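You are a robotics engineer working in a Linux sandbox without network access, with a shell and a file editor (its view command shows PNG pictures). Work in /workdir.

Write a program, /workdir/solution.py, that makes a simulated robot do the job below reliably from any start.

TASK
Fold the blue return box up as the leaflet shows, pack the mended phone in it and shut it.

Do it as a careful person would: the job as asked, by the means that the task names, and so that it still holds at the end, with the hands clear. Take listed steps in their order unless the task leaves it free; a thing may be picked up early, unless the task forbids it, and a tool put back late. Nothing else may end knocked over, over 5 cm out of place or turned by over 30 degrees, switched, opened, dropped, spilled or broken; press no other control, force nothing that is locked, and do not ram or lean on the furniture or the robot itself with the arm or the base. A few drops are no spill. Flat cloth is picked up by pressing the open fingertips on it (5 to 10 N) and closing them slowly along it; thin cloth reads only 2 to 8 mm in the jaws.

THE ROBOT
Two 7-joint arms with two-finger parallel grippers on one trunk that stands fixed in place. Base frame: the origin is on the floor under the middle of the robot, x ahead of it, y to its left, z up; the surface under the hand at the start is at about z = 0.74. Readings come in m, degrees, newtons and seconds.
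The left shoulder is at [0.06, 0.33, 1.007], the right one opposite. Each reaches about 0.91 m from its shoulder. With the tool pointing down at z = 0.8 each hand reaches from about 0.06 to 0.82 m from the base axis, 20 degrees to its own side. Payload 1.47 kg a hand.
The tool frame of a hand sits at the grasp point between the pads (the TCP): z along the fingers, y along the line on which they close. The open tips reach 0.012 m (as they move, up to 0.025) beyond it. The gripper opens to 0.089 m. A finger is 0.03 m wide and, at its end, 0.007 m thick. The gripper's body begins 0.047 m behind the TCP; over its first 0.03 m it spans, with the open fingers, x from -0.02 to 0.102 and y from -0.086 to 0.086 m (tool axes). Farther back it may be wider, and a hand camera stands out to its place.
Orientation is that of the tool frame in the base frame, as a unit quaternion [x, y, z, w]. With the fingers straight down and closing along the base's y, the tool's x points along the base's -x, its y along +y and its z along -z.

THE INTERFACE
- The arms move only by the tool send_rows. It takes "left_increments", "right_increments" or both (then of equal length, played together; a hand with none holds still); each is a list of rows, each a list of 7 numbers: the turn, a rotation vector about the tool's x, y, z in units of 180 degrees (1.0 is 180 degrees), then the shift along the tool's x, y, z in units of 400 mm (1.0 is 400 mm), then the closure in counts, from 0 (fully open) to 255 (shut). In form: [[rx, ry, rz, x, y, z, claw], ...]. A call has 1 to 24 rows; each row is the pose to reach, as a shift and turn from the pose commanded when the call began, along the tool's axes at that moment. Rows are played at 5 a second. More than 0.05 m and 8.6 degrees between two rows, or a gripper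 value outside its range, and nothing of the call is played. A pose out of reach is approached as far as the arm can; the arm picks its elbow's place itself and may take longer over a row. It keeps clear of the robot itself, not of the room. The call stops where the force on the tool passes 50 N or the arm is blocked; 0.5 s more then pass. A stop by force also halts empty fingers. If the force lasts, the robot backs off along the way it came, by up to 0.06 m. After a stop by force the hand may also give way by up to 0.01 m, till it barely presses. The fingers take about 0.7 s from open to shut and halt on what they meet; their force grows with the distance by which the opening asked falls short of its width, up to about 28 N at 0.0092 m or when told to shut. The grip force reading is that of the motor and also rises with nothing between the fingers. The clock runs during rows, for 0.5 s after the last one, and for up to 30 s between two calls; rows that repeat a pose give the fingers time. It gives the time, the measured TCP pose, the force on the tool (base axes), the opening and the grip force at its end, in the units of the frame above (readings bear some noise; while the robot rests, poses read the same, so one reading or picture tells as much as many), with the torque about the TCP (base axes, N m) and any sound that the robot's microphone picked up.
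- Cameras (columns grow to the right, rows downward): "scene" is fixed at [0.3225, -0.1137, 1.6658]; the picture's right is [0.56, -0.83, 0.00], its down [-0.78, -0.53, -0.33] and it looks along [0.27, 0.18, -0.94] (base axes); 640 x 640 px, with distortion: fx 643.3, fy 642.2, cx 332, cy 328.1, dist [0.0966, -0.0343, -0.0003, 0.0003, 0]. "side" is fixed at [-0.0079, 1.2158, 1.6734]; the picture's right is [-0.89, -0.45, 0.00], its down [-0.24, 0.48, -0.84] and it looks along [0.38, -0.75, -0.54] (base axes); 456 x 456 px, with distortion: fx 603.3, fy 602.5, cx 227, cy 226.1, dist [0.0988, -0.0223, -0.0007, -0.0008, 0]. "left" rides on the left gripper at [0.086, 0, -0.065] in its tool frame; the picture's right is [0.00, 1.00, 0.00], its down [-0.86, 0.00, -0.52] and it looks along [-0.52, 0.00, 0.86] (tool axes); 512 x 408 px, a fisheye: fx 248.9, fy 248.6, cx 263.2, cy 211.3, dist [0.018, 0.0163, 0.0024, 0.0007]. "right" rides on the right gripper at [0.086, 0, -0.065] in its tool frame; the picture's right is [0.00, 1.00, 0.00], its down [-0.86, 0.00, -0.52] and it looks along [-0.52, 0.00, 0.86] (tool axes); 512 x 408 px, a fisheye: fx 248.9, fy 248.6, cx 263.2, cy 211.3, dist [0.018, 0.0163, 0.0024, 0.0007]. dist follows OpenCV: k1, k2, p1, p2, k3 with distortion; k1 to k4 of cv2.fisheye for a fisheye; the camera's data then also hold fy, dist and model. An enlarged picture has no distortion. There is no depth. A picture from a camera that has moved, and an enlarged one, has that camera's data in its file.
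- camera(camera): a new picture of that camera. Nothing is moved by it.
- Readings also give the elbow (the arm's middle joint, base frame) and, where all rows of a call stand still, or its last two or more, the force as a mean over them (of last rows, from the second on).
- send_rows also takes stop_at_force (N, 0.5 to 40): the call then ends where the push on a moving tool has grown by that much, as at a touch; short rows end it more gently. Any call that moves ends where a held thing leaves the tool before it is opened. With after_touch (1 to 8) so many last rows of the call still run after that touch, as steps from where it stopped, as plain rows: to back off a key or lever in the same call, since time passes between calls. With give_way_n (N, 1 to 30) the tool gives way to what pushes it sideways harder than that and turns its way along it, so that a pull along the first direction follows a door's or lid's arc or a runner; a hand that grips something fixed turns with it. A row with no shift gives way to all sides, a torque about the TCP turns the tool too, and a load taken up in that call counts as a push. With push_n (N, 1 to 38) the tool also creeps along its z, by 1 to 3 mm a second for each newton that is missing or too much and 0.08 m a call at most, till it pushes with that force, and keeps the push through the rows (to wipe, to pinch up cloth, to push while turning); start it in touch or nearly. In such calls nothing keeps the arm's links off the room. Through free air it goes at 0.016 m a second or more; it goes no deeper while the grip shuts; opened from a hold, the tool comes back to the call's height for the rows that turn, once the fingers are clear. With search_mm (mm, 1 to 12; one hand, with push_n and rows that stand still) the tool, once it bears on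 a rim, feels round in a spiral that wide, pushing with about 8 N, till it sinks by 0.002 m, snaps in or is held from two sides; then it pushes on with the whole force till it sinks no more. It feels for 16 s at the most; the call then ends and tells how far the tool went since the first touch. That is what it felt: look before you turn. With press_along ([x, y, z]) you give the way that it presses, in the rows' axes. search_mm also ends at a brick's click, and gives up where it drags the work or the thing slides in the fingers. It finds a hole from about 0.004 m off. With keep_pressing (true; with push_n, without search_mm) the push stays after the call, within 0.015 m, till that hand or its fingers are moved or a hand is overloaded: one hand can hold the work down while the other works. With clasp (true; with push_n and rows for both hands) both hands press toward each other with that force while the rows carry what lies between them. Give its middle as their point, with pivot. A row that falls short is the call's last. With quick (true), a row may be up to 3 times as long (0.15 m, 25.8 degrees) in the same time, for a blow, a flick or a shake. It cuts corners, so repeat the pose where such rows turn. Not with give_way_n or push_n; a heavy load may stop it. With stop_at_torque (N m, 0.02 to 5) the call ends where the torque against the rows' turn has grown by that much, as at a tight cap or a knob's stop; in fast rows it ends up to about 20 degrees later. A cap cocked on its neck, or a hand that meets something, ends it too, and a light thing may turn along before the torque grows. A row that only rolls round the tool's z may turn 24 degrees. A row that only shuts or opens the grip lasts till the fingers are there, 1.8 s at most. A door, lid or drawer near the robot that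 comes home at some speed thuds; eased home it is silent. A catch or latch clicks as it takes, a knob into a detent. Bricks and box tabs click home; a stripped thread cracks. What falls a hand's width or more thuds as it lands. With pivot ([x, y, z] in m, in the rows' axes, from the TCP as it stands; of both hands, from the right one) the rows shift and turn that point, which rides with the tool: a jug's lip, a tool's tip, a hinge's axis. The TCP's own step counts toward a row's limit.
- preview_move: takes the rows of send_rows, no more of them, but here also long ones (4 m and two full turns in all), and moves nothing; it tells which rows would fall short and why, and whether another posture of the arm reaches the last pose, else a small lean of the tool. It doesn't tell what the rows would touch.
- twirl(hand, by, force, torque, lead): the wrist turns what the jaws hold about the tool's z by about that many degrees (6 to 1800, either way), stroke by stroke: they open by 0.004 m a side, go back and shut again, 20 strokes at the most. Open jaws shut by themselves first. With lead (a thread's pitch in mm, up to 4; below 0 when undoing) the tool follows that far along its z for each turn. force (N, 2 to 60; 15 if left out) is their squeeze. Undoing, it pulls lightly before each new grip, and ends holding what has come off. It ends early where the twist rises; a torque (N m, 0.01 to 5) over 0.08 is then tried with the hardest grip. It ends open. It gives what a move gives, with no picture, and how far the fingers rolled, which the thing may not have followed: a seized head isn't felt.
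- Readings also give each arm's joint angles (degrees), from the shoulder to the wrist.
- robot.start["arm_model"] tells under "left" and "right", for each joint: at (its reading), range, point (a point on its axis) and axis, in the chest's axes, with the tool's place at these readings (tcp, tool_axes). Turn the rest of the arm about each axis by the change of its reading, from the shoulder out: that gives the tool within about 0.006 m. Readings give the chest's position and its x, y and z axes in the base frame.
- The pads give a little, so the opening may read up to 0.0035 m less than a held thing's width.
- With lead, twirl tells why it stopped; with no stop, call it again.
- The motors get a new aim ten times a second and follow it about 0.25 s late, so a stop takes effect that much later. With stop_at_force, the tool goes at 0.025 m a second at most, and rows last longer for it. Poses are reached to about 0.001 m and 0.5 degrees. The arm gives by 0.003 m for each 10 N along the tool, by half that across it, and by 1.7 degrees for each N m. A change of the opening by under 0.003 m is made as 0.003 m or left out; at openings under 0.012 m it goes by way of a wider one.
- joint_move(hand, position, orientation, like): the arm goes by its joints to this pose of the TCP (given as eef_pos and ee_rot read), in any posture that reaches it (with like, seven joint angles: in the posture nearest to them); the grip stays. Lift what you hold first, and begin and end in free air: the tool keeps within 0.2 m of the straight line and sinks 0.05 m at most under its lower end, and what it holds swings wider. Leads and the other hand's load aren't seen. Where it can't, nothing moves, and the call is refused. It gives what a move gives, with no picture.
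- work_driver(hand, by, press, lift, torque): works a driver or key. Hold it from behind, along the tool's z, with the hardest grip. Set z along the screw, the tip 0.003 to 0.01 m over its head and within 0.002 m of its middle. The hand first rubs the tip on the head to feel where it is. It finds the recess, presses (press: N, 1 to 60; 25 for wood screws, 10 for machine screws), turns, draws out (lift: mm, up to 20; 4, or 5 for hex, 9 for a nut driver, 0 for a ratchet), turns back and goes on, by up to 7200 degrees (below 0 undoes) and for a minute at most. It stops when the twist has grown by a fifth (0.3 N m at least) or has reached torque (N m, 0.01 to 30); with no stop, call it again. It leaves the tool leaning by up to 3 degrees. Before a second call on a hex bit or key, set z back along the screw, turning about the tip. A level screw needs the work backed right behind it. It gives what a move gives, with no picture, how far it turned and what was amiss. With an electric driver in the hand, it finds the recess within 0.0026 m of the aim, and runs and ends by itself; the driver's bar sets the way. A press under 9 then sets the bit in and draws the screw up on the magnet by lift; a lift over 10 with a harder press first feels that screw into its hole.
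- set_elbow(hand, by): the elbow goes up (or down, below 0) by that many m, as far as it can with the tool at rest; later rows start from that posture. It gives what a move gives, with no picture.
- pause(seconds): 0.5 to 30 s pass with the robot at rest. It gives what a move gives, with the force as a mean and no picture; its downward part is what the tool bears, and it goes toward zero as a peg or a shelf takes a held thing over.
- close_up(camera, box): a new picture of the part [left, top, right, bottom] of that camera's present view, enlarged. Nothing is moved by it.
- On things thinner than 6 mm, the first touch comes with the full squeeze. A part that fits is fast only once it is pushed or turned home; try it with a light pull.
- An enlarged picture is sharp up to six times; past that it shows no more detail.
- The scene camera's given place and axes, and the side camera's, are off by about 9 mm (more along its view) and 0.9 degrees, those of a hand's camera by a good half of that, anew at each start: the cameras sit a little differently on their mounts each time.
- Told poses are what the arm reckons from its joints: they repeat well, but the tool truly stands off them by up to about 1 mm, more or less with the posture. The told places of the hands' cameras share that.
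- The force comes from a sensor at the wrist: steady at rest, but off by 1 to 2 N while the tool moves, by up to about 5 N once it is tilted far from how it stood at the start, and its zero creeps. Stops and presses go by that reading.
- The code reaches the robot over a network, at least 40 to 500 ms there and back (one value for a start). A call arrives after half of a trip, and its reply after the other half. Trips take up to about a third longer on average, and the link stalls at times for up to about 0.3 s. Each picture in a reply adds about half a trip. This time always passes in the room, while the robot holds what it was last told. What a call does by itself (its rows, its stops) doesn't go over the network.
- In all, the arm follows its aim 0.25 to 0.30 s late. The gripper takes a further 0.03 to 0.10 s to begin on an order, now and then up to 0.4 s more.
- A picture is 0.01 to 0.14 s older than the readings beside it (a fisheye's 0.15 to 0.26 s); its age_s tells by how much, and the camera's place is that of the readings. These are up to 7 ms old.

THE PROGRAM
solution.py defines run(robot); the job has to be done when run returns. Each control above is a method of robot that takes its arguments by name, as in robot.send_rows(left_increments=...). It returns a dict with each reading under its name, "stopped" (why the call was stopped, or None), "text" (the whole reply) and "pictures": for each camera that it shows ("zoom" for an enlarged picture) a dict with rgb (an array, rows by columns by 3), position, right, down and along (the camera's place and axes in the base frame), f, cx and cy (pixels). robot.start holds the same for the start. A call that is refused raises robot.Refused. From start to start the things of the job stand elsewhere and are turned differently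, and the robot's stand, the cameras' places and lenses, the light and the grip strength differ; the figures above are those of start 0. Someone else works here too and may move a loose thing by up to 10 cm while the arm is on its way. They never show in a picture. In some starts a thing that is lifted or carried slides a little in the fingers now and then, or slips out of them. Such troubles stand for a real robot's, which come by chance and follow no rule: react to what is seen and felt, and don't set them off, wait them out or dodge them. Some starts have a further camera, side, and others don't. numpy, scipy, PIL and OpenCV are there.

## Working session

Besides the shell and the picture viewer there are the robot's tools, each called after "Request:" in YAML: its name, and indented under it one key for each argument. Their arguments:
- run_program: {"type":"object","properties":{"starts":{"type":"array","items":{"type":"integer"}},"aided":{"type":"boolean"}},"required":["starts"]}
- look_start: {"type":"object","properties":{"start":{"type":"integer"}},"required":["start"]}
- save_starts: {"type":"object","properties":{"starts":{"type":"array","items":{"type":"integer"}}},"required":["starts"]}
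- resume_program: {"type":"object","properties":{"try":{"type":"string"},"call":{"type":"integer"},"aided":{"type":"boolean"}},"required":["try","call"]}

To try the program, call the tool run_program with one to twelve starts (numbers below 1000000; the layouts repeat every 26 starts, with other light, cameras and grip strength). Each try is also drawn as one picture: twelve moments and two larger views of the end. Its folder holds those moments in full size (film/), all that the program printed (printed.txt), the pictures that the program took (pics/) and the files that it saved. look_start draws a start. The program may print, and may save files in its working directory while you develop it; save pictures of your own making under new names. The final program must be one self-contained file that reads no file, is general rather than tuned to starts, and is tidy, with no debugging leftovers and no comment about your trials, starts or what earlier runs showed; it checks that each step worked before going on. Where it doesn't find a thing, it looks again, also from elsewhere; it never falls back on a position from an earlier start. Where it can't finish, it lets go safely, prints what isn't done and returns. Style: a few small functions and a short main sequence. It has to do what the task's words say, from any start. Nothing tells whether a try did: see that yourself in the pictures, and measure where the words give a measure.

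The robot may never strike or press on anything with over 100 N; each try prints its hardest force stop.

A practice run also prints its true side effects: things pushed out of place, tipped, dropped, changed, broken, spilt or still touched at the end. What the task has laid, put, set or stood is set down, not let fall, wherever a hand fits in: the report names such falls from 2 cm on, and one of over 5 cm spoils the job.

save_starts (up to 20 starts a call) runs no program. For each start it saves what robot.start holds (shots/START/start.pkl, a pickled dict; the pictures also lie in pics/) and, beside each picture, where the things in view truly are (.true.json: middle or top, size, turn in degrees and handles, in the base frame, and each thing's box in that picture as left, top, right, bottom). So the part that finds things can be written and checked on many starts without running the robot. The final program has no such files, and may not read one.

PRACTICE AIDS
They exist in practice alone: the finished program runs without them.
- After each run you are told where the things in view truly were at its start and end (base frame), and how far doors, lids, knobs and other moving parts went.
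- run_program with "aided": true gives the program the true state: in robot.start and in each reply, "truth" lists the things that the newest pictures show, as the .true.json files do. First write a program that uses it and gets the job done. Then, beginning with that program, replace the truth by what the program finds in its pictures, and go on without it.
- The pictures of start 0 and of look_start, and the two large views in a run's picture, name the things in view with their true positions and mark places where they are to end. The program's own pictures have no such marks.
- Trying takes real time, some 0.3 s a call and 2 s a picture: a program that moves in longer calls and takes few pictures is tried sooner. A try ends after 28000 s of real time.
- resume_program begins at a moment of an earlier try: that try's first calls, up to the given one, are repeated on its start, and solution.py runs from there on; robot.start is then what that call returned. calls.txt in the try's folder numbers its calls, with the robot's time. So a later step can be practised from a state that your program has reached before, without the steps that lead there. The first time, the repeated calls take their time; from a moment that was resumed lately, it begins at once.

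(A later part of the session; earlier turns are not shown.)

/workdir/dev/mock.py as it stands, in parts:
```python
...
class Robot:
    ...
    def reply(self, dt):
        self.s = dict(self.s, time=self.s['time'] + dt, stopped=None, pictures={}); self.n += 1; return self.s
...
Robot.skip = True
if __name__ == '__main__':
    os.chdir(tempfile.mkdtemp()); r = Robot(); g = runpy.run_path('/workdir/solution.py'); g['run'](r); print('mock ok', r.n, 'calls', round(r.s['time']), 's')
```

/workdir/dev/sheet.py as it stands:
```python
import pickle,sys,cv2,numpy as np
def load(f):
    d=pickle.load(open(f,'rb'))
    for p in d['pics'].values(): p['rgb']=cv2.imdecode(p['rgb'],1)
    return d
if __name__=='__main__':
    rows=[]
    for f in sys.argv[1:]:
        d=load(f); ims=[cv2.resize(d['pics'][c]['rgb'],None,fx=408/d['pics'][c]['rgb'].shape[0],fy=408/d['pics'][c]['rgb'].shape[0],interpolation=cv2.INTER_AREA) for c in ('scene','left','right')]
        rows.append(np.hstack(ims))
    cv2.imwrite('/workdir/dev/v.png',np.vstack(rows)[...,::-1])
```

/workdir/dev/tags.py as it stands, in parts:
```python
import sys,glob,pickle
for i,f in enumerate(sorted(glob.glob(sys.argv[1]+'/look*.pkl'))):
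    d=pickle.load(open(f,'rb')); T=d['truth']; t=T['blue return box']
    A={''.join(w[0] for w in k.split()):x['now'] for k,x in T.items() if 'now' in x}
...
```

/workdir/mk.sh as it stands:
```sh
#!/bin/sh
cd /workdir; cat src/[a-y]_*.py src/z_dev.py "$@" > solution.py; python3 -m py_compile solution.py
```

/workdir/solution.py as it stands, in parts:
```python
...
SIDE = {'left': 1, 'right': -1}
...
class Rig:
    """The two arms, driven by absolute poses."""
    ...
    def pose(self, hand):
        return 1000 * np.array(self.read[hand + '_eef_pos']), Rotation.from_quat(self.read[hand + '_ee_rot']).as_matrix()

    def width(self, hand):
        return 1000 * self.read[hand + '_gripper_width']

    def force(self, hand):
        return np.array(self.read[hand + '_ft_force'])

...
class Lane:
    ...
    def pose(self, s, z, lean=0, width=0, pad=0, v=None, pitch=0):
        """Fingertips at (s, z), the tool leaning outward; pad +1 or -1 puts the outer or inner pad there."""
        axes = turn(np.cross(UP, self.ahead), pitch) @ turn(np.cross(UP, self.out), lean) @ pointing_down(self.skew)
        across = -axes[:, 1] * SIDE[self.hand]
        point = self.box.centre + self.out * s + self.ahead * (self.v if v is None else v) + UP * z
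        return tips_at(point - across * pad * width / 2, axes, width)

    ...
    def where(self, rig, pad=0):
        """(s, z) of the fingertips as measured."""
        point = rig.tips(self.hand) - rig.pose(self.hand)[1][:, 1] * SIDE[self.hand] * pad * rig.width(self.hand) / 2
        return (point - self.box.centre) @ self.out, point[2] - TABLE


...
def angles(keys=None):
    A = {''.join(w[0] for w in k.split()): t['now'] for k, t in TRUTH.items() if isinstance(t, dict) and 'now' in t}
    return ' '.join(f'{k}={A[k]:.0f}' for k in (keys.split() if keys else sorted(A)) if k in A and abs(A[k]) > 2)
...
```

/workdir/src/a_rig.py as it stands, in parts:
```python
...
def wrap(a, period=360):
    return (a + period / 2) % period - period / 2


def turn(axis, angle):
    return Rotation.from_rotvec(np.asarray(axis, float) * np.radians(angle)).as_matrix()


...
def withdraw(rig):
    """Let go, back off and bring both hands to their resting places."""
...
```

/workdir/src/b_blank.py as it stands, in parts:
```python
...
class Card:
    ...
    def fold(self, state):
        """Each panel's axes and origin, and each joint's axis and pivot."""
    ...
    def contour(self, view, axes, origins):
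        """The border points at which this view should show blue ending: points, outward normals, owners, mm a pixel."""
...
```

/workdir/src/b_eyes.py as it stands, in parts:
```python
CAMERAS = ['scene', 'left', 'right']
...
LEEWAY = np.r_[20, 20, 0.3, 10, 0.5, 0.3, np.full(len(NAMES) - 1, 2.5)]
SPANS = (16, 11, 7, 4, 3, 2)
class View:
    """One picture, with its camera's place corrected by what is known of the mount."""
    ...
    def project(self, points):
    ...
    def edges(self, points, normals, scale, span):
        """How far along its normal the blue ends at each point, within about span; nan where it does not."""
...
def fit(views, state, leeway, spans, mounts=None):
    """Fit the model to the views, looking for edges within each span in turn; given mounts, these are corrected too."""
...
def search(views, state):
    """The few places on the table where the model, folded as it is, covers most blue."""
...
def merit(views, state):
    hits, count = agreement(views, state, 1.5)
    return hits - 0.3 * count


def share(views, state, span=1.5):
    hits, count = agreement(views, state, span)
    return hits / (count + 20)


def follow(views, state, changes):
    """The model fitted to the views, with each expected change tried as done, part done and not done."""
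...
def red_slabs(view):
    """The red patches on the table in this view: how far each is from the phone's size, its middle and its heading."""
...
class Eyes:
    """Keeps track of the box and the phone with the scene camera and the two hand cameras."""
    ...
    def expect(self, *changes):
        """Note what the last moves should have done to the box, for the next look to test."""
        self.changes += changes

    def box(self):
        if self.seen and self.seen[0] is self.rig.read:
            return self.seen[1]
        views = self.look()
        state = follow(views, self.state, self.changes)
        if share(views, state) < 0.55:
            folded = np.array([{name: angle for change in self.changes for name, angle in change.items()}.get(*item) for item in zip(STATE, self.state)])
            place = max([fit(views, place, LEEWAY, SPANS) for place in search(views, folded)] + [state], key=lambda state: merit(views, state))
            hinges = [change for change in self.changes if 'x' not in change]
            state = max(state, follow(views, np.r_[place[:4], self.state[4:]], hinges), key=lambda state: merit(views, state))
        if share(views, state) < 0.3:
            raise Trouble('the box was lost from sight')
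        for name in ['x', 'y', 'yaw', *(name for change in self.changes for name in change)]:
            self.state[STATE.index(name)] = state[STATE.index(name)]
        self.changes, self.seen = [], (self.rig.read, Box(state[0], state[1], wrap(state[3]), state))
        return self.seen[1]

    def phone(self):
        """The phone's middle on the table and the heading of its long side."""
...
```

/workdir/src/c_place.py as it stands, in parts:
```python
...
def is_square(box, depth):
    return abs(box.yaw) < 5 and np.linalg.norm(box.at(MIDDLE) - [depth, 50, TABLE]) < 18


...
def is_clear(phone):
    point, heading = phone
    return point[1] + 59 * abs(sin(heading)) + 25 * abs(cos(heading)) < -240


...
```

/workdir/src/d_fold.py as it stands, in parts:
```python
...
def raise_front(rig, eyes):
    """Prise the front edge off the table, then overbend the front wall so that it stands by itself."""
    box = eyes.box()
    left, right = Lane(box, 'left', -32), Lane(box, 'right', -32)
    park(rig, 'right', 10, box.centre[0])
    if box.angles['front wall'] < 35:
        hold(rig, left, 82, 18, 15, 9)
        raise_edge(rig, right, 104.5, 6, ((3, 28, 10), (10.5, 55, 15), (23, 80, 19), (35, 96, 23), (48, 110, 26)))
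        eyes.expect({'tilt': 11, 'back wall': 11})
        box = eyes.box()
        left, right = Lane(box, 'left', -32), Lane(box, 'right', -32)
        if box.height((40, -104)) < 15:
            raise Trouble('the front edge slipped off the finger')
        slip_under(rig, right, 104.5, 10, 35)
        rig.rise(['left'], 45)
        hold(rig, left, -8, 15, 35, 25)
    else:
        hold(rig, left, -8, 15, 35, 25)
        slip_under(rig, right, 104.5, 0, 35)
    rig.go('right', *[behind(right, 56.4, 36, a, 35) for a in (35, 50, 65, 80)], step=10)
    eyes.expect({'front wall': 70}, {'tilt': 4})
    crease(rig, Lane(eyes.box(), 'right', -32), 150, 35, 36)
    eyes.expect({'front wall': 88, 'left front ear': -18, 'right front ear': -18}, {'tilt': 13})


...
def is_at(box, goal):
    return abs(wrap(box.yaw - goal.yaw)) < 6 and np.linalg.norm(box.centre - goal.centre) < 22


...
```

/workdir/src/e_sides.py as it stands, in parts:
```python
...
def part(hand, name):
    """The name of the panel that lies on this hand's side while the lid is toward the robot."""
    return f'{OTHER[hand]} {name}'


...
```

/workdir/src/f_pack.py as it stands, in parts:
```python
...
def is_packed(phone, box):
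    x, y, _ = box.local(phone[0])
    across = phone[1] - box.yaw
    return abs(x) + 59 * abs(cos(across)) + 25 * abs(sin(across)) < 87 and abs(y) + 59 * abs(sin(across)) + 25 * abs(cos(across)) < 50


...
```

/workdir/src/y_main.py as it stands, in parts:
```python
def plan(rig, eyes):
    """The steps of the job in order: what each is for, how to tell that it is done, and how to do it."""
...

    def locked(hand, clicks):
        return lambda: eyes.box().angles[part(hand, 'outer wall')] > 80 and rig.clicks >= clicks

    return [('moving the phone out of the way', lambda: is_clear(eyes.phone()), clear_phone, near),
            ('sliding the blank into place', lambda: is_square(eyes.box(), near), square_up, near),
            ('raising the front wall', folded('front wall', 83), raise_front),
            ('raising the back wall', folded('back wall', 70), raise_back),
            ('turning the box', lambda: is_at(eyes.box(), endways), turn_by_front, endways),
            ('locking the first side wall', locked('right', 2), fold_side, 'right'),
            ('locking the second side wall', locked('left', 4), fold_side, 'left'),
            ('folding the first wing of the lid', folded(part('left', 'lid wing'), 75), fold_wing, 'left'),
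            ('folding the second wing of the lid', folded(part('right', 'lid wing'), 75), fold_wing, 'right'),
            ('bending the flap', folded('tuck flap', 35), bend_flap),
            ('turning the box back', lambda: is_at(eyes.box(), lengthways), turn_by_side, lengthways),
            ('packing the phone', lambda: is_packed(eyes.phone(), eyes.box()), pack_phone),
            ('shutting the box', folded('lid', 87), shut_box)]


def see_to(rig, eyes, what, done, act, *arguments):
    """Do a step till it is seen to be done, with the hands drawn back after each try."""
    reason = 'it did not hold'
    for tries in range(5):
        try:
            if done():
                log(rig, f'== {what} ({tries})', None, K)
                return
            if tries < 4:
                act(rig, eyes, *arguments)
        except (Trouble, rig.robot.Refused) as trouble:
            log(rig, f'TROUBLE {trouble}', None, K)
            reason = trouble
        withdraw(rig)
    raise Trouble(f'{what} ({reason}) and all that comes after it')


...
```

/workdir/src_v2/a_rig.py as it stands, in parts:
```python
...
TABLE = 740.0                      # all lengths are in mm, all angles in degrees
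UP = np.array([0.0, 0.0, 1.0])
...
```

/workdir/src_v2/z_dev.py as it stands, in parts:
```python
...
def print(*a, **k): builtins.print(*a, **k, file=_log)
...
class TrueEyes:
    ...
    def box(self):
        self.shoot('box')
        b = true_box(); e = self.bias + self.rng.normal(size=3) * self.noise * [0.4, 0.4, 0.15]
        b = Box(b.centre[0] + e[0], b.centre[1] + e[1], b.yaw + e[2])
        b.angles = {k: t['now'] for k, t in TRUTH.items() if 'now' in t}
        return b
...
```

```bash
cd /workdir; cat > dev/pv.py <<'E'
import sys,glob,pickle,time; sys.path.insert(0,'/workdir/dev')
for f in ('a_rig','b_blank','b_eyes'): exec(open(f'/workdir/src/{f}.py').read())
np.set_printoptions(suppress=True,precision=1,linewidth=170)
from sheet import load
SHORT=['x','y','z','yaw','tilt','roll']+[''.join(w[0] for w in n.split()) for n in NAMES[1:]]
def truth_state(T):
    t=T['blue return box']; s=np.r_[1000*np.array(t['centre'][:2]),TABLE,t['yaw'],t['tilt'],0,[T[n]['now'] if n in T else 0 for n in NAMES[1:]]]
    if t['tilt']>1 and 'back wall' in T: s[:2]=(np.array(T['back wall']['pivot'])*1000-turn(UP,t['yaw'])@[0,56.4,0])[:2]
    return s
def errs(s,t,lim=3):
    e=s-t; e[3]=wrap(e[3])
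    return f'd=({e[0]:.1f},{e[1]:.1f},{e[3]:.1f}) '+' '.join(f'{n}={a:.0f}/{b:.0f}' for n,a,b in list(zip(SHORT,s,t))[4:] if abs(a-b)>lim)
def calib(run):
    D=[load(f) for f in sorted(glob.glob(run+'/look*.pkl'))[:8]]
    mounts={c:np.zeros(6) for c in CAMERAS}
    sc=[View('scene',D[i]['pics']['scene'],mounts['scene']) for i in (0,7)]
    hv=[View(h,d['pics'][h],mounts[h]) for d in D[1:7] for h in [d['tag'].split()[1]]]
    s=max((fit(sc[1:],c,FLAT_LEEWAY,SPANS) for c in search(sc[1:],np.zeros(22))),key=lambda s:merit(sc[1:],s))
    s=fit(sc+hv,s,FLAT_LEEWAY,(40,40,30,22,*SPANS,2),mounts)
    return s,mounts,sc+hv,truth_state(D[0]['truth'])
def draw(view,s,span=3,zoom=1):
    im=cv2.resize(view.lens['rgb'],None,fx=zoom,fy=zoom,interpolation=cv2.INTER_CUBIC); axes,o,_,_=CARD.fold(s)
    P,n,_,sc=CARD.contour(view,axes,o); off=view.edges(P,n,sc,span)
    for p,e in zip((view.project(P)+.5)*zoom-.5,off): cv2.circle(im,np.int32(np.rint(p)).tolist(),1,(255,0,0) if np.isnan(e) else (0,255,0) if abs(e)<1 else (255,255,0),-1)
    return im
E
cat > dev/rep0.py <<'E'
from pv import *
class R: read=None
def side(s): return {s+' outer wall':10,s+' wall top':9,s+' inner wall':20},{s+' outer wall':90,s+' wall top':90,s+' inner wall':90},{s+' front ear':90,s+' back ear':90}
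for run in sys.argv[1:]:
    s,m,V,T=calib(run); print(run,errs(s,T),[f'{share([v],s):.2f}' for v in V])
    eyes=Eyes(R); eyes.state=s; eyes.mounts=m
    D=[load(f) for f in sorted(glob.glob(run+'/look*.pkl'))[7:]]
    k0=[i for i,d in enumerate(D) if 'raise_front' in d['tag']][0]; prev=None
    L,Rr=side('left'),side('right')
    C={1:[{'tilt':11,'back wall':11}],2:[{'front wall':70},{'tilt':4}],3:[{'front wall':88,'left front ear':-18,'right front ear':-18},{'tilt':13}],5:[{'tilt':0}],6:[{'back wall':80,'lid':9}],7:[{'back wall':77},{'lid':-21}],
       9:[{'x':500,'y':65,'yaw':90}],10:[{'back wall':90}],11:[{'left front ear':83},{'left back ear':83}],12:[L[0]],13:list(L[1:]),14:[{'back wall':90}],15:[{'right front ear':83},{'right back ear':83}],16:[Rr[0]],17:list(Rr[1:]),
       18:[{'right lid wing':86},{'lid':-14}],19:[{'left lid wing':86},{'lid':-14}],20:[{'lid':-37,'tuck flap':53}],21:[{'x':500,'y':0,'yaw':0}]}
    for i,d in enumerate(D):
        views=[View(c,d['pics'][c],m[c]) for c in CAMERAS]; T=truth_state(d['truth'])
        ch=C.get(i-k0,[])
        if ch and 'x' in ch[0]: ch=[{'x':T[0]-4,'y':T[1]+3,'yaw':T[3]+1}]
        if i==len(D)-2: ch=[{'lid':4},{'tuck flap':45}]
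        if i==len(D)-1: ch=[{'lid':91,'tuck flap':88}]
        eyes.expect(*ch)
        if d['tag'].startswith('phone'):
            t=d['truth']['mended phone']; p=1000*np.array(t['centre'][:2])
            print(i,'  phone',[[f'{a:.0f} {b[:2]-p} {wrap(c-t["yaw"]-90,180):.0f}' for a,b,c in sorted(red_slabs(v),key=lambda s:s[0])[:2] if a<100] for v in views]); continue
        eyes.look=lambda: views; eyes.seen=None; t0=time.time()
        try: b=eyes.box(); print(i,d['tag'][4:16],f'{time.time()-t0:.1f}s {share(views,b.state):.2f}',errs(b.state,T,4))
        except Trouble as e: print(i,d['tag'],e)
E
cd dev; python3 rep0.py ../runs/079_start22 ../runs/079_start5
```

```text
../runs/079_start22 d=(0.5,0.6,-0.2)  ['0.74', '0.75', '0.80', '0.79', '0.73', '0.75', '0.72', '0.72']
0   phone [['9 [ 0.1 -4.5] -0'], [], []]
1   phone [['9 [ 0.1 -4.5] -0'], [], []]
2   phone [['68 [ 0.5 31.2] -89'], [], ['13 [ 0.5 -4. ] 1']]
3   phone [['59 [-30.   -2.5] -1', '90 [44.8  4. ] -57'], [], ['8 [-2.2 -0.2] -1']]
4 square_up<<l 0.1s 0.75 d=(0.7,0.5,-0.2) 
5 square_up<<l 0.5s 0.65 d=(-0.5,-0.7,-0.8) 
6 square_up<<l 0.1s 0.61 d=(-0.7,-0.6,-0.5) 
7 square_up<<l 0.0s 0.59 d=(-1.6,-0.3,-0.6) 
8 raise_front< 0.0s 0.66 d=(-1.7,-0.4,-0.6) 
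9 raise_front< 0.3s 0.63 d=(-0.5,-0.6,-0.2) 
10 set_wall<rai 0.4s 0.57 d=(-2.2,-0.3,-0.9) 
11 set_wall<rai 1.5s 0.54 d=(-1.3,0.3,-0.2) 
12 raise_back<< 0.7s 0.53 d=(-1.3,0.3,-0.2) 
13 raise_back<< 0.3s 0.65 d=(-0.9,-0.6,-0.0) 
14 set_wall<rai 1.8s 0.39 d=(-1.6,1.4,-0.1) tf=-2/2
15 set_wall<rai 0.4s 0.61 d=(-1.3,0.0,-0.1) 
16 turn_box<<la 0.1s 0.61 d=(-1.4,-0.0,-0.1) 
17 fold_sides<< 1.5s 0.55 d=(-0.8,-0.3,-0.6) 
18 fold_side<fo 1.8s 0.48 d=(1.5,0.9,-0.4) 
19 fold_side<fo 2.2s 0.55 d=(0.2,0.9,-0.4) lfe=75/82
20 fold_side<fo 1.8s 0.52 d=(-0.5,0.7,-0.3) lfe=76/82
21 fold_sides<< 2.1s 0.46 d=(1.9,0.5,-0.1) lwt=98/90 liw=95/89
22 fold_side<fo 0.2s 0.56 d=(-0.1,-0.6,-0.3) lwt=98/90 liw=95/90
23 fold_side<fo 0.4s 0.61 d=(0.6,-0.1,-0.3) lwt=99/90 liw=96/90
24 fold_side<fo 0.2s 0.62 d=(0.3,0.6,-0.4) lwt=99/91 liw=96/90
25 fold_lid_par 2.1s 0.49 d=(0.2,1.3,-0.4) lwt=96/90 rwt=97/82 riw=93/97
26 fold_lid_par 0.4s 0.60 d=(1.4,0.8,-0.3) lwt=96/90 rwt=97/82 riw=93/97
27 fold_lid_par 0.4s 0.65 d=(1.2,1.1,0.0) lwt=96/90 rwt=97/82 riw=93/97
28 pack_phone<< 0.2s 0.61 d=(0.0,-0.5,-0.7) lwt=98/90 liw=95/91 rwt=97/82 riw=93/97
29 pack_phone<< 0.2s 0.56 d=(-0.3,-0.7,-0.7) lwt=98/89 liw=95/90 rwt=97/82 riw=93/97
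30   phone [['7 [-3.  -2.5] -1'], [], ['4 [ 0.  -0.2] -1']]
31   phone [['68 [-34.5  -2.5] -1', '83 [36.  -2.5] 89'], [], ['14 [-3.8  0.5] -1']]
32 pack_phone<< 0.0s 0.73 d=(-1.7,-1.6,-0.9) lwt=98/89 liw=95/90 rwt=97/82 riw=93/97
33 <lambda><sta 0.0s 0.55 d=(-1.1,-0.8,-0.8) lwt=98/89 liw=95/90 rwt=97/82 riw=93/97
34 <lambda><sta 2.1s 0.49 d=(0.8,0.5,-0.2) lwt=98/89 liw=95/90 rwt=97/82
35 run<<module> 0.2s 0.71 d=(-2.7,-0.9,-0.3) lwt=98/89 liw=95/90 llw=83/89 rwt=97/82 rlw=85/89
../runs/079_start5 d=(-0.6,-0.7,0.3)  ['0.87', '0.88', '0.84', '0.77', '0.78', '0.83', '0.84', '0.78']
0   phone [['6 [ 3.3 -3.3] 0'], ['79 [-7.1 19.7] -2'], ['7 [-1.3 -1.3] 1']]
1   phone [['6 [ 3.3 -3.3] 0'], ['79 [-7.1 19.7] -2'], ['7 [-1.4 -1.3] 0']]
2   phone [[], ['76 [-6.3 20.9] -2'], ['14 [-4.8 -3.1] 0']]
3   phone [['78 [-25.2   2.2] 0'], [], ['7 [-3.5  0.7] 0']]
4 square_up<<l 0.0s 0.71 d=(-0.2,-1.1,0.3) 
5 square_up<<l 0.3s 0.64 d=(-0.9,0.1,1.0) 
6 square_up<<l 0.4s 0.59 d=(-0.7,-0.9,0.6) 
7 square_up<<l 0.4s 0.67 d=(-0.7,-0.5,1.0) 
8 square_up<<l 0.0s 0.68 d=(-1.1,-0.1,0.9) 
9 raise_front< 0.1s 0.75 d=(-1.5,-0.5,0.8) 
10 raise_front< 0.2s 0.67 d=(-1.2,-0.7,0.8) 
11 set_wall<rai 1.3s 0.55 d=(-0.6,-0.5,0.9) 
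12 set_wall<rai 0.4s 0.66 d=(-1.1,-0.2,0.8) 
13 raise_back<< 0.0s 0.66 d=(-1.1,-0.2,0.8) 
14 raise_back<< 0.2s 0.69 d=(-0.8,-0.1,0.8) 
15 set_wall<rai 1.7s 0.52 d=(-1.2,1.3,0.6) 
16 set_wall<rai 0.4s 0.68 d=(-0.3,-0.3,0.6) 
17 turn_box<<la 0.0s 0.68 d=(-0.4,-0.4,0.6) 
18 fold_sides<< 1.4s 0.52 d=(-1.5,0.1,0.4) 
19 fold_side<fo 0.2s 0.65 d=(-1.8,1.9,0.3) 
20 fold_side<fo 0.4s 0.68 d=(-1.5,1.4,0.2) lfe=86/80
21 fold_side<fo 0.2s 0.65 d=(-1.1,1.2,0.7) lfe=86/80 lwt=2/8 liw=24/20
22 fold_sides<< 2.1s 0.54 d=(-1.6,1.4,0.6) lwt=73/90 liw=95/90
23 fold_side<fo 1.7s 0.53 d=(-2.0,-0.1,0.3) lwt=73/90
24 fold_side<fo 0.4s 0.60 d=(-2.1,0.5,0.4) lwt=73/90
25 fold_side<fo 1.7s 0.54 d=(0.9,0.4,1.1) lwt=72/90
26 fold_lid_par 0.4s 0.61 d=(0.6,0.5,0.7) low=83/89 lwt=72/89 liw=94/90
27 fold_lid_par 0.4s 0.72 d=(-2.0,0.9,0.3) low=83/89 lwt=74/89 liw=95/90 rlw=80/87
28 fold_lid_par 0.4s 0.75 d=(-1.1,1.2,1.1) lwt=73/89 liw=95/90
29 pack_phone<< 1.7s 0.49 d=(-2.8,-1.2,0.8) bw=96/89 l=-46/-37 tf=58/54 lwt=73/89
30 pack_phone<< 0.2s 0.57 d=(-0.7,-0.3,0.9) l=-41/-36 tf=59/54 lwt=73/88
31   phone [['10 [ 0.2 -3.8] 0'], [], ['6 [-1.2 -0.8] 0']]
32   phone [[], [], ['12 [-5.8  0.8] 0']]
33 pack_phone<< 0.1s 0.58 d=(-0.5,-1.5,0.9) l=-41/-36 tf=61/54 low=85/89 lwt=73/88
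34 <lambda><sta 1.3s 0.49 d=(-0.6,-1.6,0.7) l=-41/-36 tf=61/54 low=84/89 lwt=71/88 rlw=80/86
35 <lambda><sta 0.4s 0.61 d=(-0.8,1.9,0.4) low=85/89 lwt=73/88
36 run<<module> 1.0s 0.55 d=(-0.7,-0.7,-179.3) l=87/91 lwt=73/88 rlw=80/89
```

```bash
cd /workdir; python3 - <<'E'
import re
p='src/b_eyes.py'; s=open(p).read()
old=s[s.index("        if share(views, state) < 0.55:"):s.index("        if share(views, state) < 0.3:")]
new='''        if share(views, state) < 0.55:
            places = [fit(views, place, LEEWAY, SPANS) for place in search(views, state) if abs(wrap(place[3] - state[3])) < 120]
            place = max([state] + places, key=lambda place: merit(views, place))
            hinges = [change for change in self.changes if 'x' not in change]
            state = max(state, follow(views, np.r_[place[:4], self.state[4:]], hinges), key=lambda state: merit(views, state))
'''
new2='''        if share(views, state) < 0.55:
            expected = {name: value for change in self.changes for name, value in change.items()}
            folded = np.array([expected.get(name, value) for name, value in zip(STATE, self.state)])
            places = [fit(views, place, LEEWAY, SPANS) for place in search(views, folded) if abs(wrap(place[3] - folded[3])) < 120]
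            place = max([state] + places, key=lambda place: merit(views, place))
            hinges = [change for change in self.changes if 'x' not in change]
            state = max(state, follow(views, np.r_[place[:4], self.state[4:]], hinges), key=lambda state: merit(views, state))
'''
s=s.replace(old,new2); open(p,'w').write(s)
p='src/y_main.py'; s=open(p).read()
old=s[s.index("    def locked(hand, clicks):"):s.index("def see_to")]
new='''    def locked(hand, clicks):
        return lambda: eyes.box().angles[part(hand, 'outer wall')] > 75 and rig.clicks >= clicks

    yield 'moving the phone out of the way', lambda: is_clear(eyes.phone()), clear_phone, near
    yield 'sliding the blank into place', lambda: is_square(eyes.box(), near), square_up, near
    yield 'raising the front wall', folded('front wall', 80), raise_front
    yield 'raising the back wall', folded('back wall', 68), raise_back
    yield 'turning the box', lambda: is_at(eyes.box(), endways), turn_by_front, endways
    for hand in ('right', 'left'):
        yield 'locking a side wall', locked(hand, rig.clicks + 2), fold_side, hand
    for hand in ('left', 'right'):
        yield 'folding a wing of the lid', folded(part(hand, 'lid wing'), 72), fold_wing, hand
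    yield 'bending the flap', folded('tuck flap', 35), bend_flap
    yield 'turning the box back', lambda: is_at(eyes.box(), lengthways), turn_by_side, lengthways
    yield 'packing the phone', lambda: is_packed(eyes.phone(), eyes.box()), pack_phone
    yield 'shutting the box', folded('lid', 86), shut_box


'''
s=s.replace(old,new); open(p,'w').write(s)
E
cat > src/z_dev.py <<'E'


# ---- dev helpers
np.set_printoptions(suppress=True, precision=1, linewidth=160)
TRUTH = {}; K = None
import builtins, pickle, inspect
_log = open('log.txt', 'w', buffering=1)
def print(*a, **k):
    builtins.print(*a, **k, file=_log)
    if str(a[0]).startswith(('Not done', 'The box')): builtins.print(*a, **k)
_trace = open('trace.txt', 'w', buffering=1)
SHORT = STATE[:6] + [''.join(w[0] for w in n.split()) for n in NAMES[1:]]
_note = Rig.note
def _noted(self, reply):
    for t in reply.get('truth', []) or []:
        TRUTH[t['name'].replace('blue return box ', '')] = t
    if reply.get('stopped') and 'as much as was asked' not in reply['stopped']:
        print('  STOP', reply['stopped'][:130 if 'left the tool' not in reply['stopped'] else 58], *([reply['left_ft_force'], reply['right_ft_force']] if 'limit' in reply['stopped'] else []))
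    _trace.write(' '.join(f'{x:.0f}' for x in [reply['time'], *[v for h in SIDE for v in (*(1000 * np.array(reply[h + '_eef_pos'])), *(1000 * np.array(reply[h + '_elbow'])), *reply[h + '_joint angles'])]]) + '\n')
    if reply.get('heard'): print('  HEARD', repr(reply['heard']))
    return _note(self, reply)
Rig.note = _noted
def truth_state(T):
    t = T['blue return box']; s = np.r_[1000 * np.array(t['centre'][:2]), TABLE, t['yaw'], t['tilt'], 0, [T[n]['now'] if n in T else 0 for n in NAMES[1:]]]
    if t['tilt'] > 1 and 'back wall' in T: s[:2] = (np.array(T['back wall']['pivot']) * 1000 - turn(UP, t['yaw']) @ [0, 56.4, 0])[:2]
    return s
def brief(s): return f'[{s[0]:.0f},{s[1]:.0f},{wrap(s[3]):.0f}] ' + ' '.join(f'{n}={a:.0f}' for n, a in list(zip(SHORT, s))[4:] if abs(a) > 3)
def errs(s):
    if not TRUTH: return ''
    t = truth_state(TRUTH); e = s - t
    return f'| err ({e[0]:.1f},{e[1]:.1f},{wrap(e[3]):.1f}) ' + ' '.join(f'{n}={a:.0f}/{b:.0f}' for n, a, b in list(zip(SHORT, s, t))[4:] if abs(a - b) > 5)
def log(rig, tag, lane=None, keys=None, pad=0):
    s = f"{rig.read['time']:.0f}s {tag}"
    if lane:
        f = rig.force(lane.hand); a, z = lane.where(rig, pad)
        s += f" s={a:.1f} z={z:.1f} w={rig.width(lane.hand):.0f} F=({f @ lane.out:.1f},{f @ lane.ahead:.1f},{f[2]:.1f})"
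    print(s, brief(truth_state(TRUTH)) if TRUTH and not tag.startswith('==') else '')
_look, _box, _phone, _calibrate, _count = Eyes.look, Eyes.box, Eyes.phone, Eyes.calibrate, [0]
def _looked(self, cameras=CAMERAS):
    self.views = views = _look(self, cameras)
    pics = {v.camera: dict(v.lens, rgb=cv2.imencode('.png', v.lens['rgb'])[1]) for v in views}
    pickle.dump(dict(tag='<'.join(f.function for f in inspect.stack(0)[1:5] if f.function[0] != '_'), pics=pics, truth=dict(TRUTH), time=self.rig.read['time'],
                     state=self.state.copy(), changes=list(self.changes), mounts=dict(self.mounts), lay=self.lay), open(f'look{_count[0]:03d}.pkl', 'wb')); _count[0] += 1
    return views
def _boxed(self):
    n = _count[0]; b = _box(self)
    if _count[0] > n: print(f'{self.rig.read["time"]:.0f}s LOOK{n} {share(self.views, b.state):.2f}', brief(b.state), errs(b.state))
    return b
def _phoned(self):
    p = _phone(self); t = TRUTH.get('mended phone')
    print(f'{self.rig.read["time"]:.0f}s PHONE{_count[0] - 1}', p[0][:2], f'{wrap(p[1], 180):.0f}', *(['| err', p[0][:2] - 1000 * np.array(t['centre'][:2]), f'{wrap(p[1] - t["yaw"] - 90, 180):.0f}'] if t else []))
    return p
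def _calibrated(self):
    _calibrate(self); print(f'{self.rig.read["time"]:.0f}s == CALIB{_count[0]}', brief(self.state), errs(self.state), 'lay', self.lay[:2])
Eyes.look, Eyes.box, Eyes.phone, Eyes.calibrate = _looked, _boxed, _phoned, _calibrated


def resumed(robot, look, first, last=99, aims=None, then=None):
    """Go on from a moment of an earlier try; look is a pickled look from before that moment."""
    d = pickle.load(open(look, 'rb')); rig = Rig(robot); eyes = Eyes(rig)
    eyes.state, eyes.changes, eyes.mounts, eyes.lay = d['state'], d['changes'], d['mounts'], d['lay']
    for h, w in (aims or {}).items(): rig.aim[h] = (*rig.pose(h), w)
    try:
        if then: then(rig, eyes)
        for i, step in enumerate(plan(rig, eyes)):
            if first <= i <= last: see_to(rig, eyes, *step)
    except Trouble as t:
        withdraw(rig); print('Not done:', t)
E
python3 - <<'E'
p='/workdir/dev/mock.py'; s=open(p).read()
s=s[:s.index("if __name__")]+'''if __name__ == '__main__':
    os.chdir(tempfile.mkdtemp()); r = Robot(); g = {}; exec(compile(open('/workdir/solution.py').read(), 'solution.py', 'exec'), g)
    E = g['Eyes']; S = g['STATE']; P = [np.array([500., 0, 740]), 30]
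    def calibrate(self):
        self.state[:4] = 520, 60, 740, 20; self.lay = np.array([560, 0, 740])
        try: real(self)
        except g['Trouble']: pass
        self.state[:4] = 520, 60, 740, 20
    def box(self):
        for c in self.changes:
            for k, v in c.items(): self.state[S.index(k)] = v
            if 'left outer wall' in c and c['left outer wall'] > 50 or 'right outer wall' in c and c['right outer wall'] > 50: self.rig.clicks += 2
        self.changes = []; return g['Box'](self.state[0], self.state[1], self.state[3], self.state.copy())
    def set_phone(rig, way, floor):
        sp(rig, way, floor); P[:] = way[-1][:2]
    def stroke(rig, eyes, b, by, shift):
        st(rig, eyes, b, by, shift); eyes.state[:4] = 500, 5, 740, 1
    real, sp, st = E.calibrate, g['set_phone'], g['stroke']; g['set_phone'], g['stroke'] = set_phone, stroke
    E.calibrate, E.box, E.phone = calibrate, box, lambda self: P
    g['run'](r); print('mock ok', r.n, 'calls', round(r.s['time']), 's'); os.system('grep -h "==\\\\|TROUBLE" log.txt')
'''
open(p,'w').write(s)
E
cat > dev/sum.sh <<'E'
#!/bin/sh
for d in /workdir/runs/$1*; do echo "-- ${d##*/} $(awk 'BEGIN{m=0}{if($1>10&&$19<m){m=$19;t=$1}}END{print "min elbow y",m,"at",t,"end",$1}' $d/trace.txt)"; grep "==\|TROUBLE\|STOP\|HEARD\|Not done\|The box" $d/log.txt | grep -v "left the tool\|== .*(1) $" | sed 's/; the commanded.*one//; s/(the readings.*stop)//' | cut -c1-170 | tr '\n' ';' | tr -s ' '; echo; done
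E
./mk.sh && python3 dev/mock.py
```

```text
39s == CALIB11 [544,81,2]  | err (4.2,-1.6,0.3)  lay [542.4 126.3]
55s == moving the phone out of the way (1) 
69s == sliding the blank into place (1) 
141s == raising the front wall (1) 
188s == raising the back wall (1) 
204s == turning the box (1) 
305s == locking a side wall (1) 
400s == locking a side wall (1) 
436s == folding a wing of the lid (1) 
472s == folding a wing of the lid (1) 
508s == bending the flap (1) 
525s == turning the box back (1) 
545s == packing the phone (1) 
603s == shutting the box (1) 
The box is folded and shut, with the phone in it.
mock ok 284 calls 603 s
```

Request:
run_program:
  starts: [0,7,13]
  aided: true

```text
start 0: the program ran to its end; ended at 971 s after 538 calls; force stops 0; side effects: none; picture: runs/081_start0/film.png
truly, at the start (base frame, m): blue return box middle [0.636, 0.031, 0.741], turned 55.0 degrees; mended phone middle [0.594, -0.205, 0.748], turned 69.0 degrees; blue return box inside top [0.633, 0.033, 0.743], turned 55.0 degrees; blue return box left inner wall middle [0.536, -0.114, 0.741], turned to 0.0 degrees (shut 90.0, open 0.0); blue return box left wall top middle [0.551, -0.092, 0.741], turned to 0.0 degrees (shut 90.0, open 0.0); blue return box left front ear middle [0.634, -0.112, 0.741], turned to -0.0 degrees (shut 90.0, open 0.0); blue return box left outer wall middle [0.567, -0.07, 0.741], turned to 0.0 degrees (shut 90.0, open 0.0); blue return box tuck flap middle [0.443, 0.165, 0.741], turned to -0.0 degrees (shut 90.0, open 0.0); blue return box lid middle [0.505, 0.122, 0.741], turned to -0.0 degrees (shut 90.0, open 0.0); blue return box left back ear middle [0.503, -0.022, 0.741], turned to 0.0 degrees (shut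 90.0, open 0.0); blue return box left lid wing middle [0.444, 0.037, 0.741], turned to 0.0 degrees (shut 90.0, open 0.0); blue return box right lid wing middle [0.563, 0.208, 0.741], turned to 0.0 degrees (shut 90.0, open 0.0); blue return box back wall middle [0.57, 0.077, 0.741], turned to -0.0 degrees (shut 90.0, open 0.0); blue return box front wall middle [0.702, -0.015, 0.741], turned to 0.0 degrees (shut 90.0, open 0.0); blue return box right back ear middle [0.639, 0.174, 0.741], turned to 0.0 degrees (shut 90.0, open 0.0); blue return box right outer wall middle [0.706, 0.132, 0.741], turned to 0.0 degrees (shut 90.0, open 0.0)
truly, at the end (base frame, m): blue return box middle [0.523, 0.003, 0.741], turned -1.0 degrees; mended phone middle [0.528, 0.004, 0.751], turned 89.0 degrees; blue return box inside top [0.523, 0.007, 0.743], turned -1.0 degrees; blue return box back wall middle [0.524, 0.059, 0.766], turned to 91.3 degrees (shut 90.0, open 0.0); blue return box front wall middle [0.522, -0.054, 0.765], turned to 89.2 degrees (shut 90.0, open 0.0); blue return box tuck flap middle [0.523, -0.051, 0.764], turned to 88.3 degrees (shut 90.0, open 0.0); blue return box left back ear middle [0.429, 0.036, 0.764], turned to 89.5 degrees (shut 90.0, open 0.0); blue return box left wall top middle [0.428, 0.005, 0.79], turned to 84.3 degrees (shut 90.0, open 0.0); blue return box left front ear middle [0.428, -0.028, 0.765], turned to 89.5 degrees (shut 90.0, open 0.0); blue return box lid middle [0.523, 0.004, 0.787], turned to 91.1 degrees (shut 90.0, open 0.0); blue return box left lid wing middle [0.436, 0.004, 0.77], turned to 88.6 degrees (shut 90.0, open 0.0); blue return box left inner wall middle [0.432, 0.005, 0.767], turned to 94.8 degrees (shut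 90.0, open 0.0); blue return box left outer wall middle [0.425, 0.005, 0.766], turned to 89.4 degrees (shut 90.0, open 0.0); blue return box right back ear middle [0.619, 0.033, 0.764], turned to 89.5 degrees (shut 90.0, open 0.0); blue return box right front ear middle [0.618, -0.031, 0.765], turned to 89.5 degrees (shut 90.0, open 0.0); blue return box right wall top middle [0.619, 0.002, 0.79], turned to 89.5 degrees (shut 90.0, open 0.0)
truly, parts that move: blue return box left inner wall turns from 90 (shut) to 0 (open) degrees: 0 at the start, 0 to 109.8 on the way, 94.8 at the end; blue return box left wall top turns from 90 (shut) to 0 (open) degrees: 0 at the start, 0 to 98.6 on the way, 84.3 at the end; blue return box left front ear turns from 90 (shut) to 0 (open) degrees: -0 at the start, -49.8 to 143.5 on the way, 89.5 at the end; blue return box left outer wall turns from 90 (shut) to 0 (open) degrees: 0 at the start, 0 to 90.7 on the way, 89.4 at the end; blue return box tuck flap turns from 90 (shut) to 0 (open) degrees: -0 at the start, -0.2 to 106.9 on the way, 88.3 at the end; blue return box lid turns from 90 (shut) to 0 (open) degrees: -0 at the start, -65.1 to 91.1 on the way, 91.1 at the end; blue return box left back ear turns from 90 (shut) to 0 (open) degrees: 0 at the start, -5.6 to 145.5 on the way, 89.5 at the end; blue return box left lid wing turns from 90 (shut) to 0 (open) degrees: 0 at the start, 0 to 144.9 on the way, 88.6 at the end
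The box is folded and shut, with the phone in it.

start 7: the program ran to its end; ended at 767 s after 472 calls; force stops 0; side effects: none; picture: runs/081_start7/film.png
truly, at the start (base frame, m): blue return box middle [0.566, 0.154, 0.741], turned -55.0 degrees; mended phone middle [0.623, -0.199, 0.748], turned -36.0 degrees; blue return box inside top [0.569, 0.156, 0.743], turned -55.0 degrees; blue return box right front ear middle [0.569, 0.011, 0.741], turned to -0.0 degrees (shut 90.0, open 0.0); blue return box left front ear middle [0.433, 0.207, 0.741], turned to -0.0 degrees (shut 90.0, open 0.0); blue return box left inner wall middle [0.465, 0.299, 0.741], turned to 0.0 degrees (shut 90.0, open 0.0); blue return box left wall top middle [0.48, 0.277, 0.741], turned to 0.0 degrees (shut 90.0, open 0.0); blue return box left outer wall middle [0.496, 0.255, 0.741], turned to -0.0 degrees (shut 90.0, open 0.0); blue return box front wall middle [0.5, 0.108, 0.741], turned to 0.0 degrees (shut 90.0, open 0.0); blue return box right inner wall middle [0.667, 0.009, 0.741], turned to 0.0 degrees (shut 90.0, open 0.0); blue return box right wall top middle [0.651, 0.031, 0.741], turned to 0.0 degrees (shut 90.0, open 0.0); blue return box right outer wall middle [0.636, 0.053, 0.741], turned to 0.0 degrees (shut 90.0, open 0.0); blue return box left back ear middle [0.563, 0.297, 0.741], turned to 0.0 degrees (shut 90.0, open 0.0); blue return box back wall middle [0.632, 0.2, 0.741], turned to -0.0 degrees (shut 90.0, open 0.0); blue return box left lid wing middle [0.639, 0.332, 0.741], turned to 0.0 degrees (shut 90.0, open 0.0); blue return box right back ear middle [0.699, 0.101, 0.741], turned to 0.0 degrees (shut 90.0, open 0.0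)
truly, at the end (base frame, m): blue return box middle [0.524, 0.003, 0.741], turned 0.0 degrees; mended phone middle [0.529, 0.005, 0.751], turned -89.0 degrees; blue return box inside top [0.524, 0.007, 0.743], turned 0.0 degrees; blue return box back wall middle [0.524, 0.059, 0.766], turned to 91.3 degrees (shut 90.0, open 0.0); blue return box front wall middle [0.524, -0.053, 0.765], turned to 89.2 degrees (shut 90.0, open 0.0); blue return box tuck flap middle [0.524, -0.05, 0.764], turned to 88.3 degrees (shut 90.0, open 0.0); blue return box left back ear middle [0.429, 0.035, 0.764], turned to 89.5 degrees (shut 90.0, open 0.0); blue return box left wall top middle [0.429, 0.004, 0.79], turned to 87.2 degrees (shut 90.0, open 0.0); blue return box left front ear middle [0.429, -0.029, 0.765], turned to 89.5 degrees (shut 90.0, open 0.0); blue return box lid middle [0.524, 0.004, 0.787], turned to 91.1 degrees (shut 90.0, open 0.0); blue return box left lid wing middle [0.437, 0.003, 0.77], turned to 88.6 degrees (shut 90.0, open 0.0); blue return box left inner wall middle [0.433, 0.004, 0.766], turned to 91.9 degrees (shut 90.0, open 0.0); blue return box left outer wall middle [0.425, 0.004, 0.766], turned to 89.4 degrees (shut 90.0, open 0.0); blue return box right back ear middle [0.619, 0.035, 0.764], turned to 89.5 degrees (shut 90.0, open 0.0); blue return box right front ear middle [0.619, -0.029, 0.765], turned to 89.5 degrees (shut 90.0, open 0.0); blue return box right wall top middle [0.619, 0.003, 0.79], turned to 90.5 degrees (shut 90.0, open 0.0)
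truly, parts that move: blue return box right front ear turns from 90 (shut) to 0 (open) degrees: -0 at the start, -25.7 to 148.6 on the way, 89.5 at the end; blue return box left front ear turns from 90 (shut) to 0 (open) degrees: -0 at the start, -25.7 to 140.3 on the way, 89.5 at the end; blue return box left inner wall turns from 90 (shut) to 0 (open) degrees: 0 at the start, 0 to 109.1 on the way, 91.9 at the end; blue return box left wall top turns from 90 (shut) to 0 (open) degrees: 0 at the start, 0 to 98.8 on the way, 87.2 at the end; blue return box left outer wall turns from 90 (shut) to 0 (open) degrees: -0 at the start, -0.1 to 90.9 on the way, 89.4 at the end; blue return box front wall turns from 90 (shut) to 0 (open) degrees: 0 at the start, 0 to 145.3 on the way, 89.2 at the end; blue return box right inner wall turns from 90 (shut) to 0 (open) degrees: 0 at the start, 0 to 109.5 on the way, 88.6 at the end; blue return box right wall top turns from 90 (shut) to 0 (open) degrees: 0 at the start, 0 to 99.1 on the way, 90.5 at the end
The box is folded and shut, with the phone in it.

start 13: the program ran to its end; ended at 870 s after 458 calls; force stops 0; side effects: none; picture: runs/081_start13/film.png
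truly, at the start (base frame, m): blue return box middle [0.531, 0.088, 0.741], turned -44.0 degrees; mended phone middle [0.633, -0.233, 0.748], turned 131.0 degrees; blue return box inside top [0.534, 0.091, 0.743], turned -44.0 degrees; blue return box left wall top middle [0.423, 0.191, 0.741], turned to 0.0 degrees (shut 90.0, open 0.0); blue return box left inner wall middle [0.403, 0.21, 0.741], turned to 0.0 degrees (shut 90.0, open 0.0); blue return box left outer wall middle [0.443, 0.173, 0.741], turned to 0.0 degrees (shut 90.0, open 0.0); blue return box left front ear middle [0.39, 0.113, 0.741], turned to -0.0 degrees (shut 90.0, open 0.0); blue return box left back ear middle [0.5, 0.228, 0.741], turned to 0.0 degrees (shut 90.0, open 0.0); blue return box left lid wing middle [0.567, 0.276, 0.741], turned to 0.0 degrees (shut 90.0, open 0.0); blue return box front wall middle [0.475, 0.03, 0.741], turned to 0.0 degrees (shut 90.0, open 0.0); blue return box back wall middle [0.587, 0.146, 0.741], turned to -0.0 degrees (shut 90.0, open 0.0); blue return box right front ear middle [0.562, -0.052, 0.741], turned to -0.0 degrees (shut 90.0, open 0.0); blue return box lid middle [0.641, 0.203, 0.741], turned to -0.0 degrees (shut 90.0, open 0.0); blue return box right outer wall middle [0.619, 0.003, 0.741], turned to 0.0 degrees (shut 90.0, open 0.0); blue return box right wall top middle [0.639, -0.016, 0.741], turned to 0.0 degrees (shut 90.0, open 0.0); blue return box right inner wall middle [0.658, -0.035, 0.741], turned to 0.0 degrees (shut 90.0, open 0.0)
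truly, at the end (base frame, m): blue return box middle [0.504, 0.003, 0.741], turned 1.0 degrees; mended phone middle [0.508, 0.005, 0.751], turned 91.0 degrees; blue return box inside top [0.504, 0.007, 0.743], turned 1.0 degrees; blue return box back wall middle [0.503, 0.059, 0.766], turned to 91.2 degrees (shut 90.0, open 0.0); blue return box front wall middle [0.504, -0.054, 0.765], turned to 89.3 degrees (shut 90.0, open 0.0); blue return box tuck flap middle [0.505, -0.051, 0.764], turned to 88.2 degrees (shut 90.0, open 0.0); blue return box left back ear middle [0.408, 0.033, 0.764], turned to 89.5 degrees (shut 90.0, open 0.0); blue return box left front ear middle [0.409, -0.031, 0.765], turned to 89.5 degrees (shut 90.0, open 0.0); blue return box left wall top middle [0.409, 0.002, 0.79], turned to 87.0 degrees (shut 90.0, open 0.0); blue return box lid middle [0.504, 0.003, 0.787], turned to 91.2 degrees (shut 90.0, open 0.0); blue return box left lid wing middle [0.417, 0.001, 0.77], turned to 90.2 degrees (shut 90.0, open 0.0); blue return box left inner wall middle [0.412, 0.002, 0.766], turned to 92.1 degrees (shut 90.0, open 0.0); blue return box left outer wall middle [0.405, 0.002, 0.766], turned to 89.4 degrees (shut 90.0, open 0.0); blue return box right back ear middle [0.599, 0.035, 0.764], turned to 89.5 degrees (shut 90.0, open 0.0); blue return box right front ear middle [0.599, -0.029, 0.765], turned to 89.5 degrees (shut 90.0, open 0.0); blue return box right wall top middle [0.599, 0.003, 0.789], turned to 92.3 degrees (shut 90.0, open 0.0)
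truly, parts that move: blue return box left wall top turns from 90 (shut) to 0 (open) degrees: 0 at the start, 0 to 98.7 on the way, 87 at the end; blue return box left inner wall turns from 90 (shut) to 0 (open) degrees: 0 at the start, 0 to 109.7 on the way, 92.1 at the end; blue return box left outer wall turns from 90 (shut) to 0 (open) degrees: 0 at the start, 0 to 90.6 on the way, 89.4 at the end; blue return box left front ear turns from 90 (shut) to 0 (open) degrees: -0 at the start, -47.5 to 143.6 on the way, 89.5 at the end; blue return box left back ear turns from 90 (shut) to 0 (open) degrees: 0 at the start, -1.3 to 145.8 on the way, 89.5 at the end; blue return box left lid wing turns from 90 (shut) to 0 (open) degrees: 0 at the start, 0 to 152 on the way, 90.2 at the end; blue return box front wall turns from 90 (shut) to 0 (open) degrees: 0 at the start, 0 to 151.3 on the way, 89.3 at the end; blue return box back wall turns from 90 (shut) to 0 (open) degrees: -0 at the start, -0.1 to 134.9 on the way, 91.2 at the end
The box is folded and shut, with the phone in it.
```

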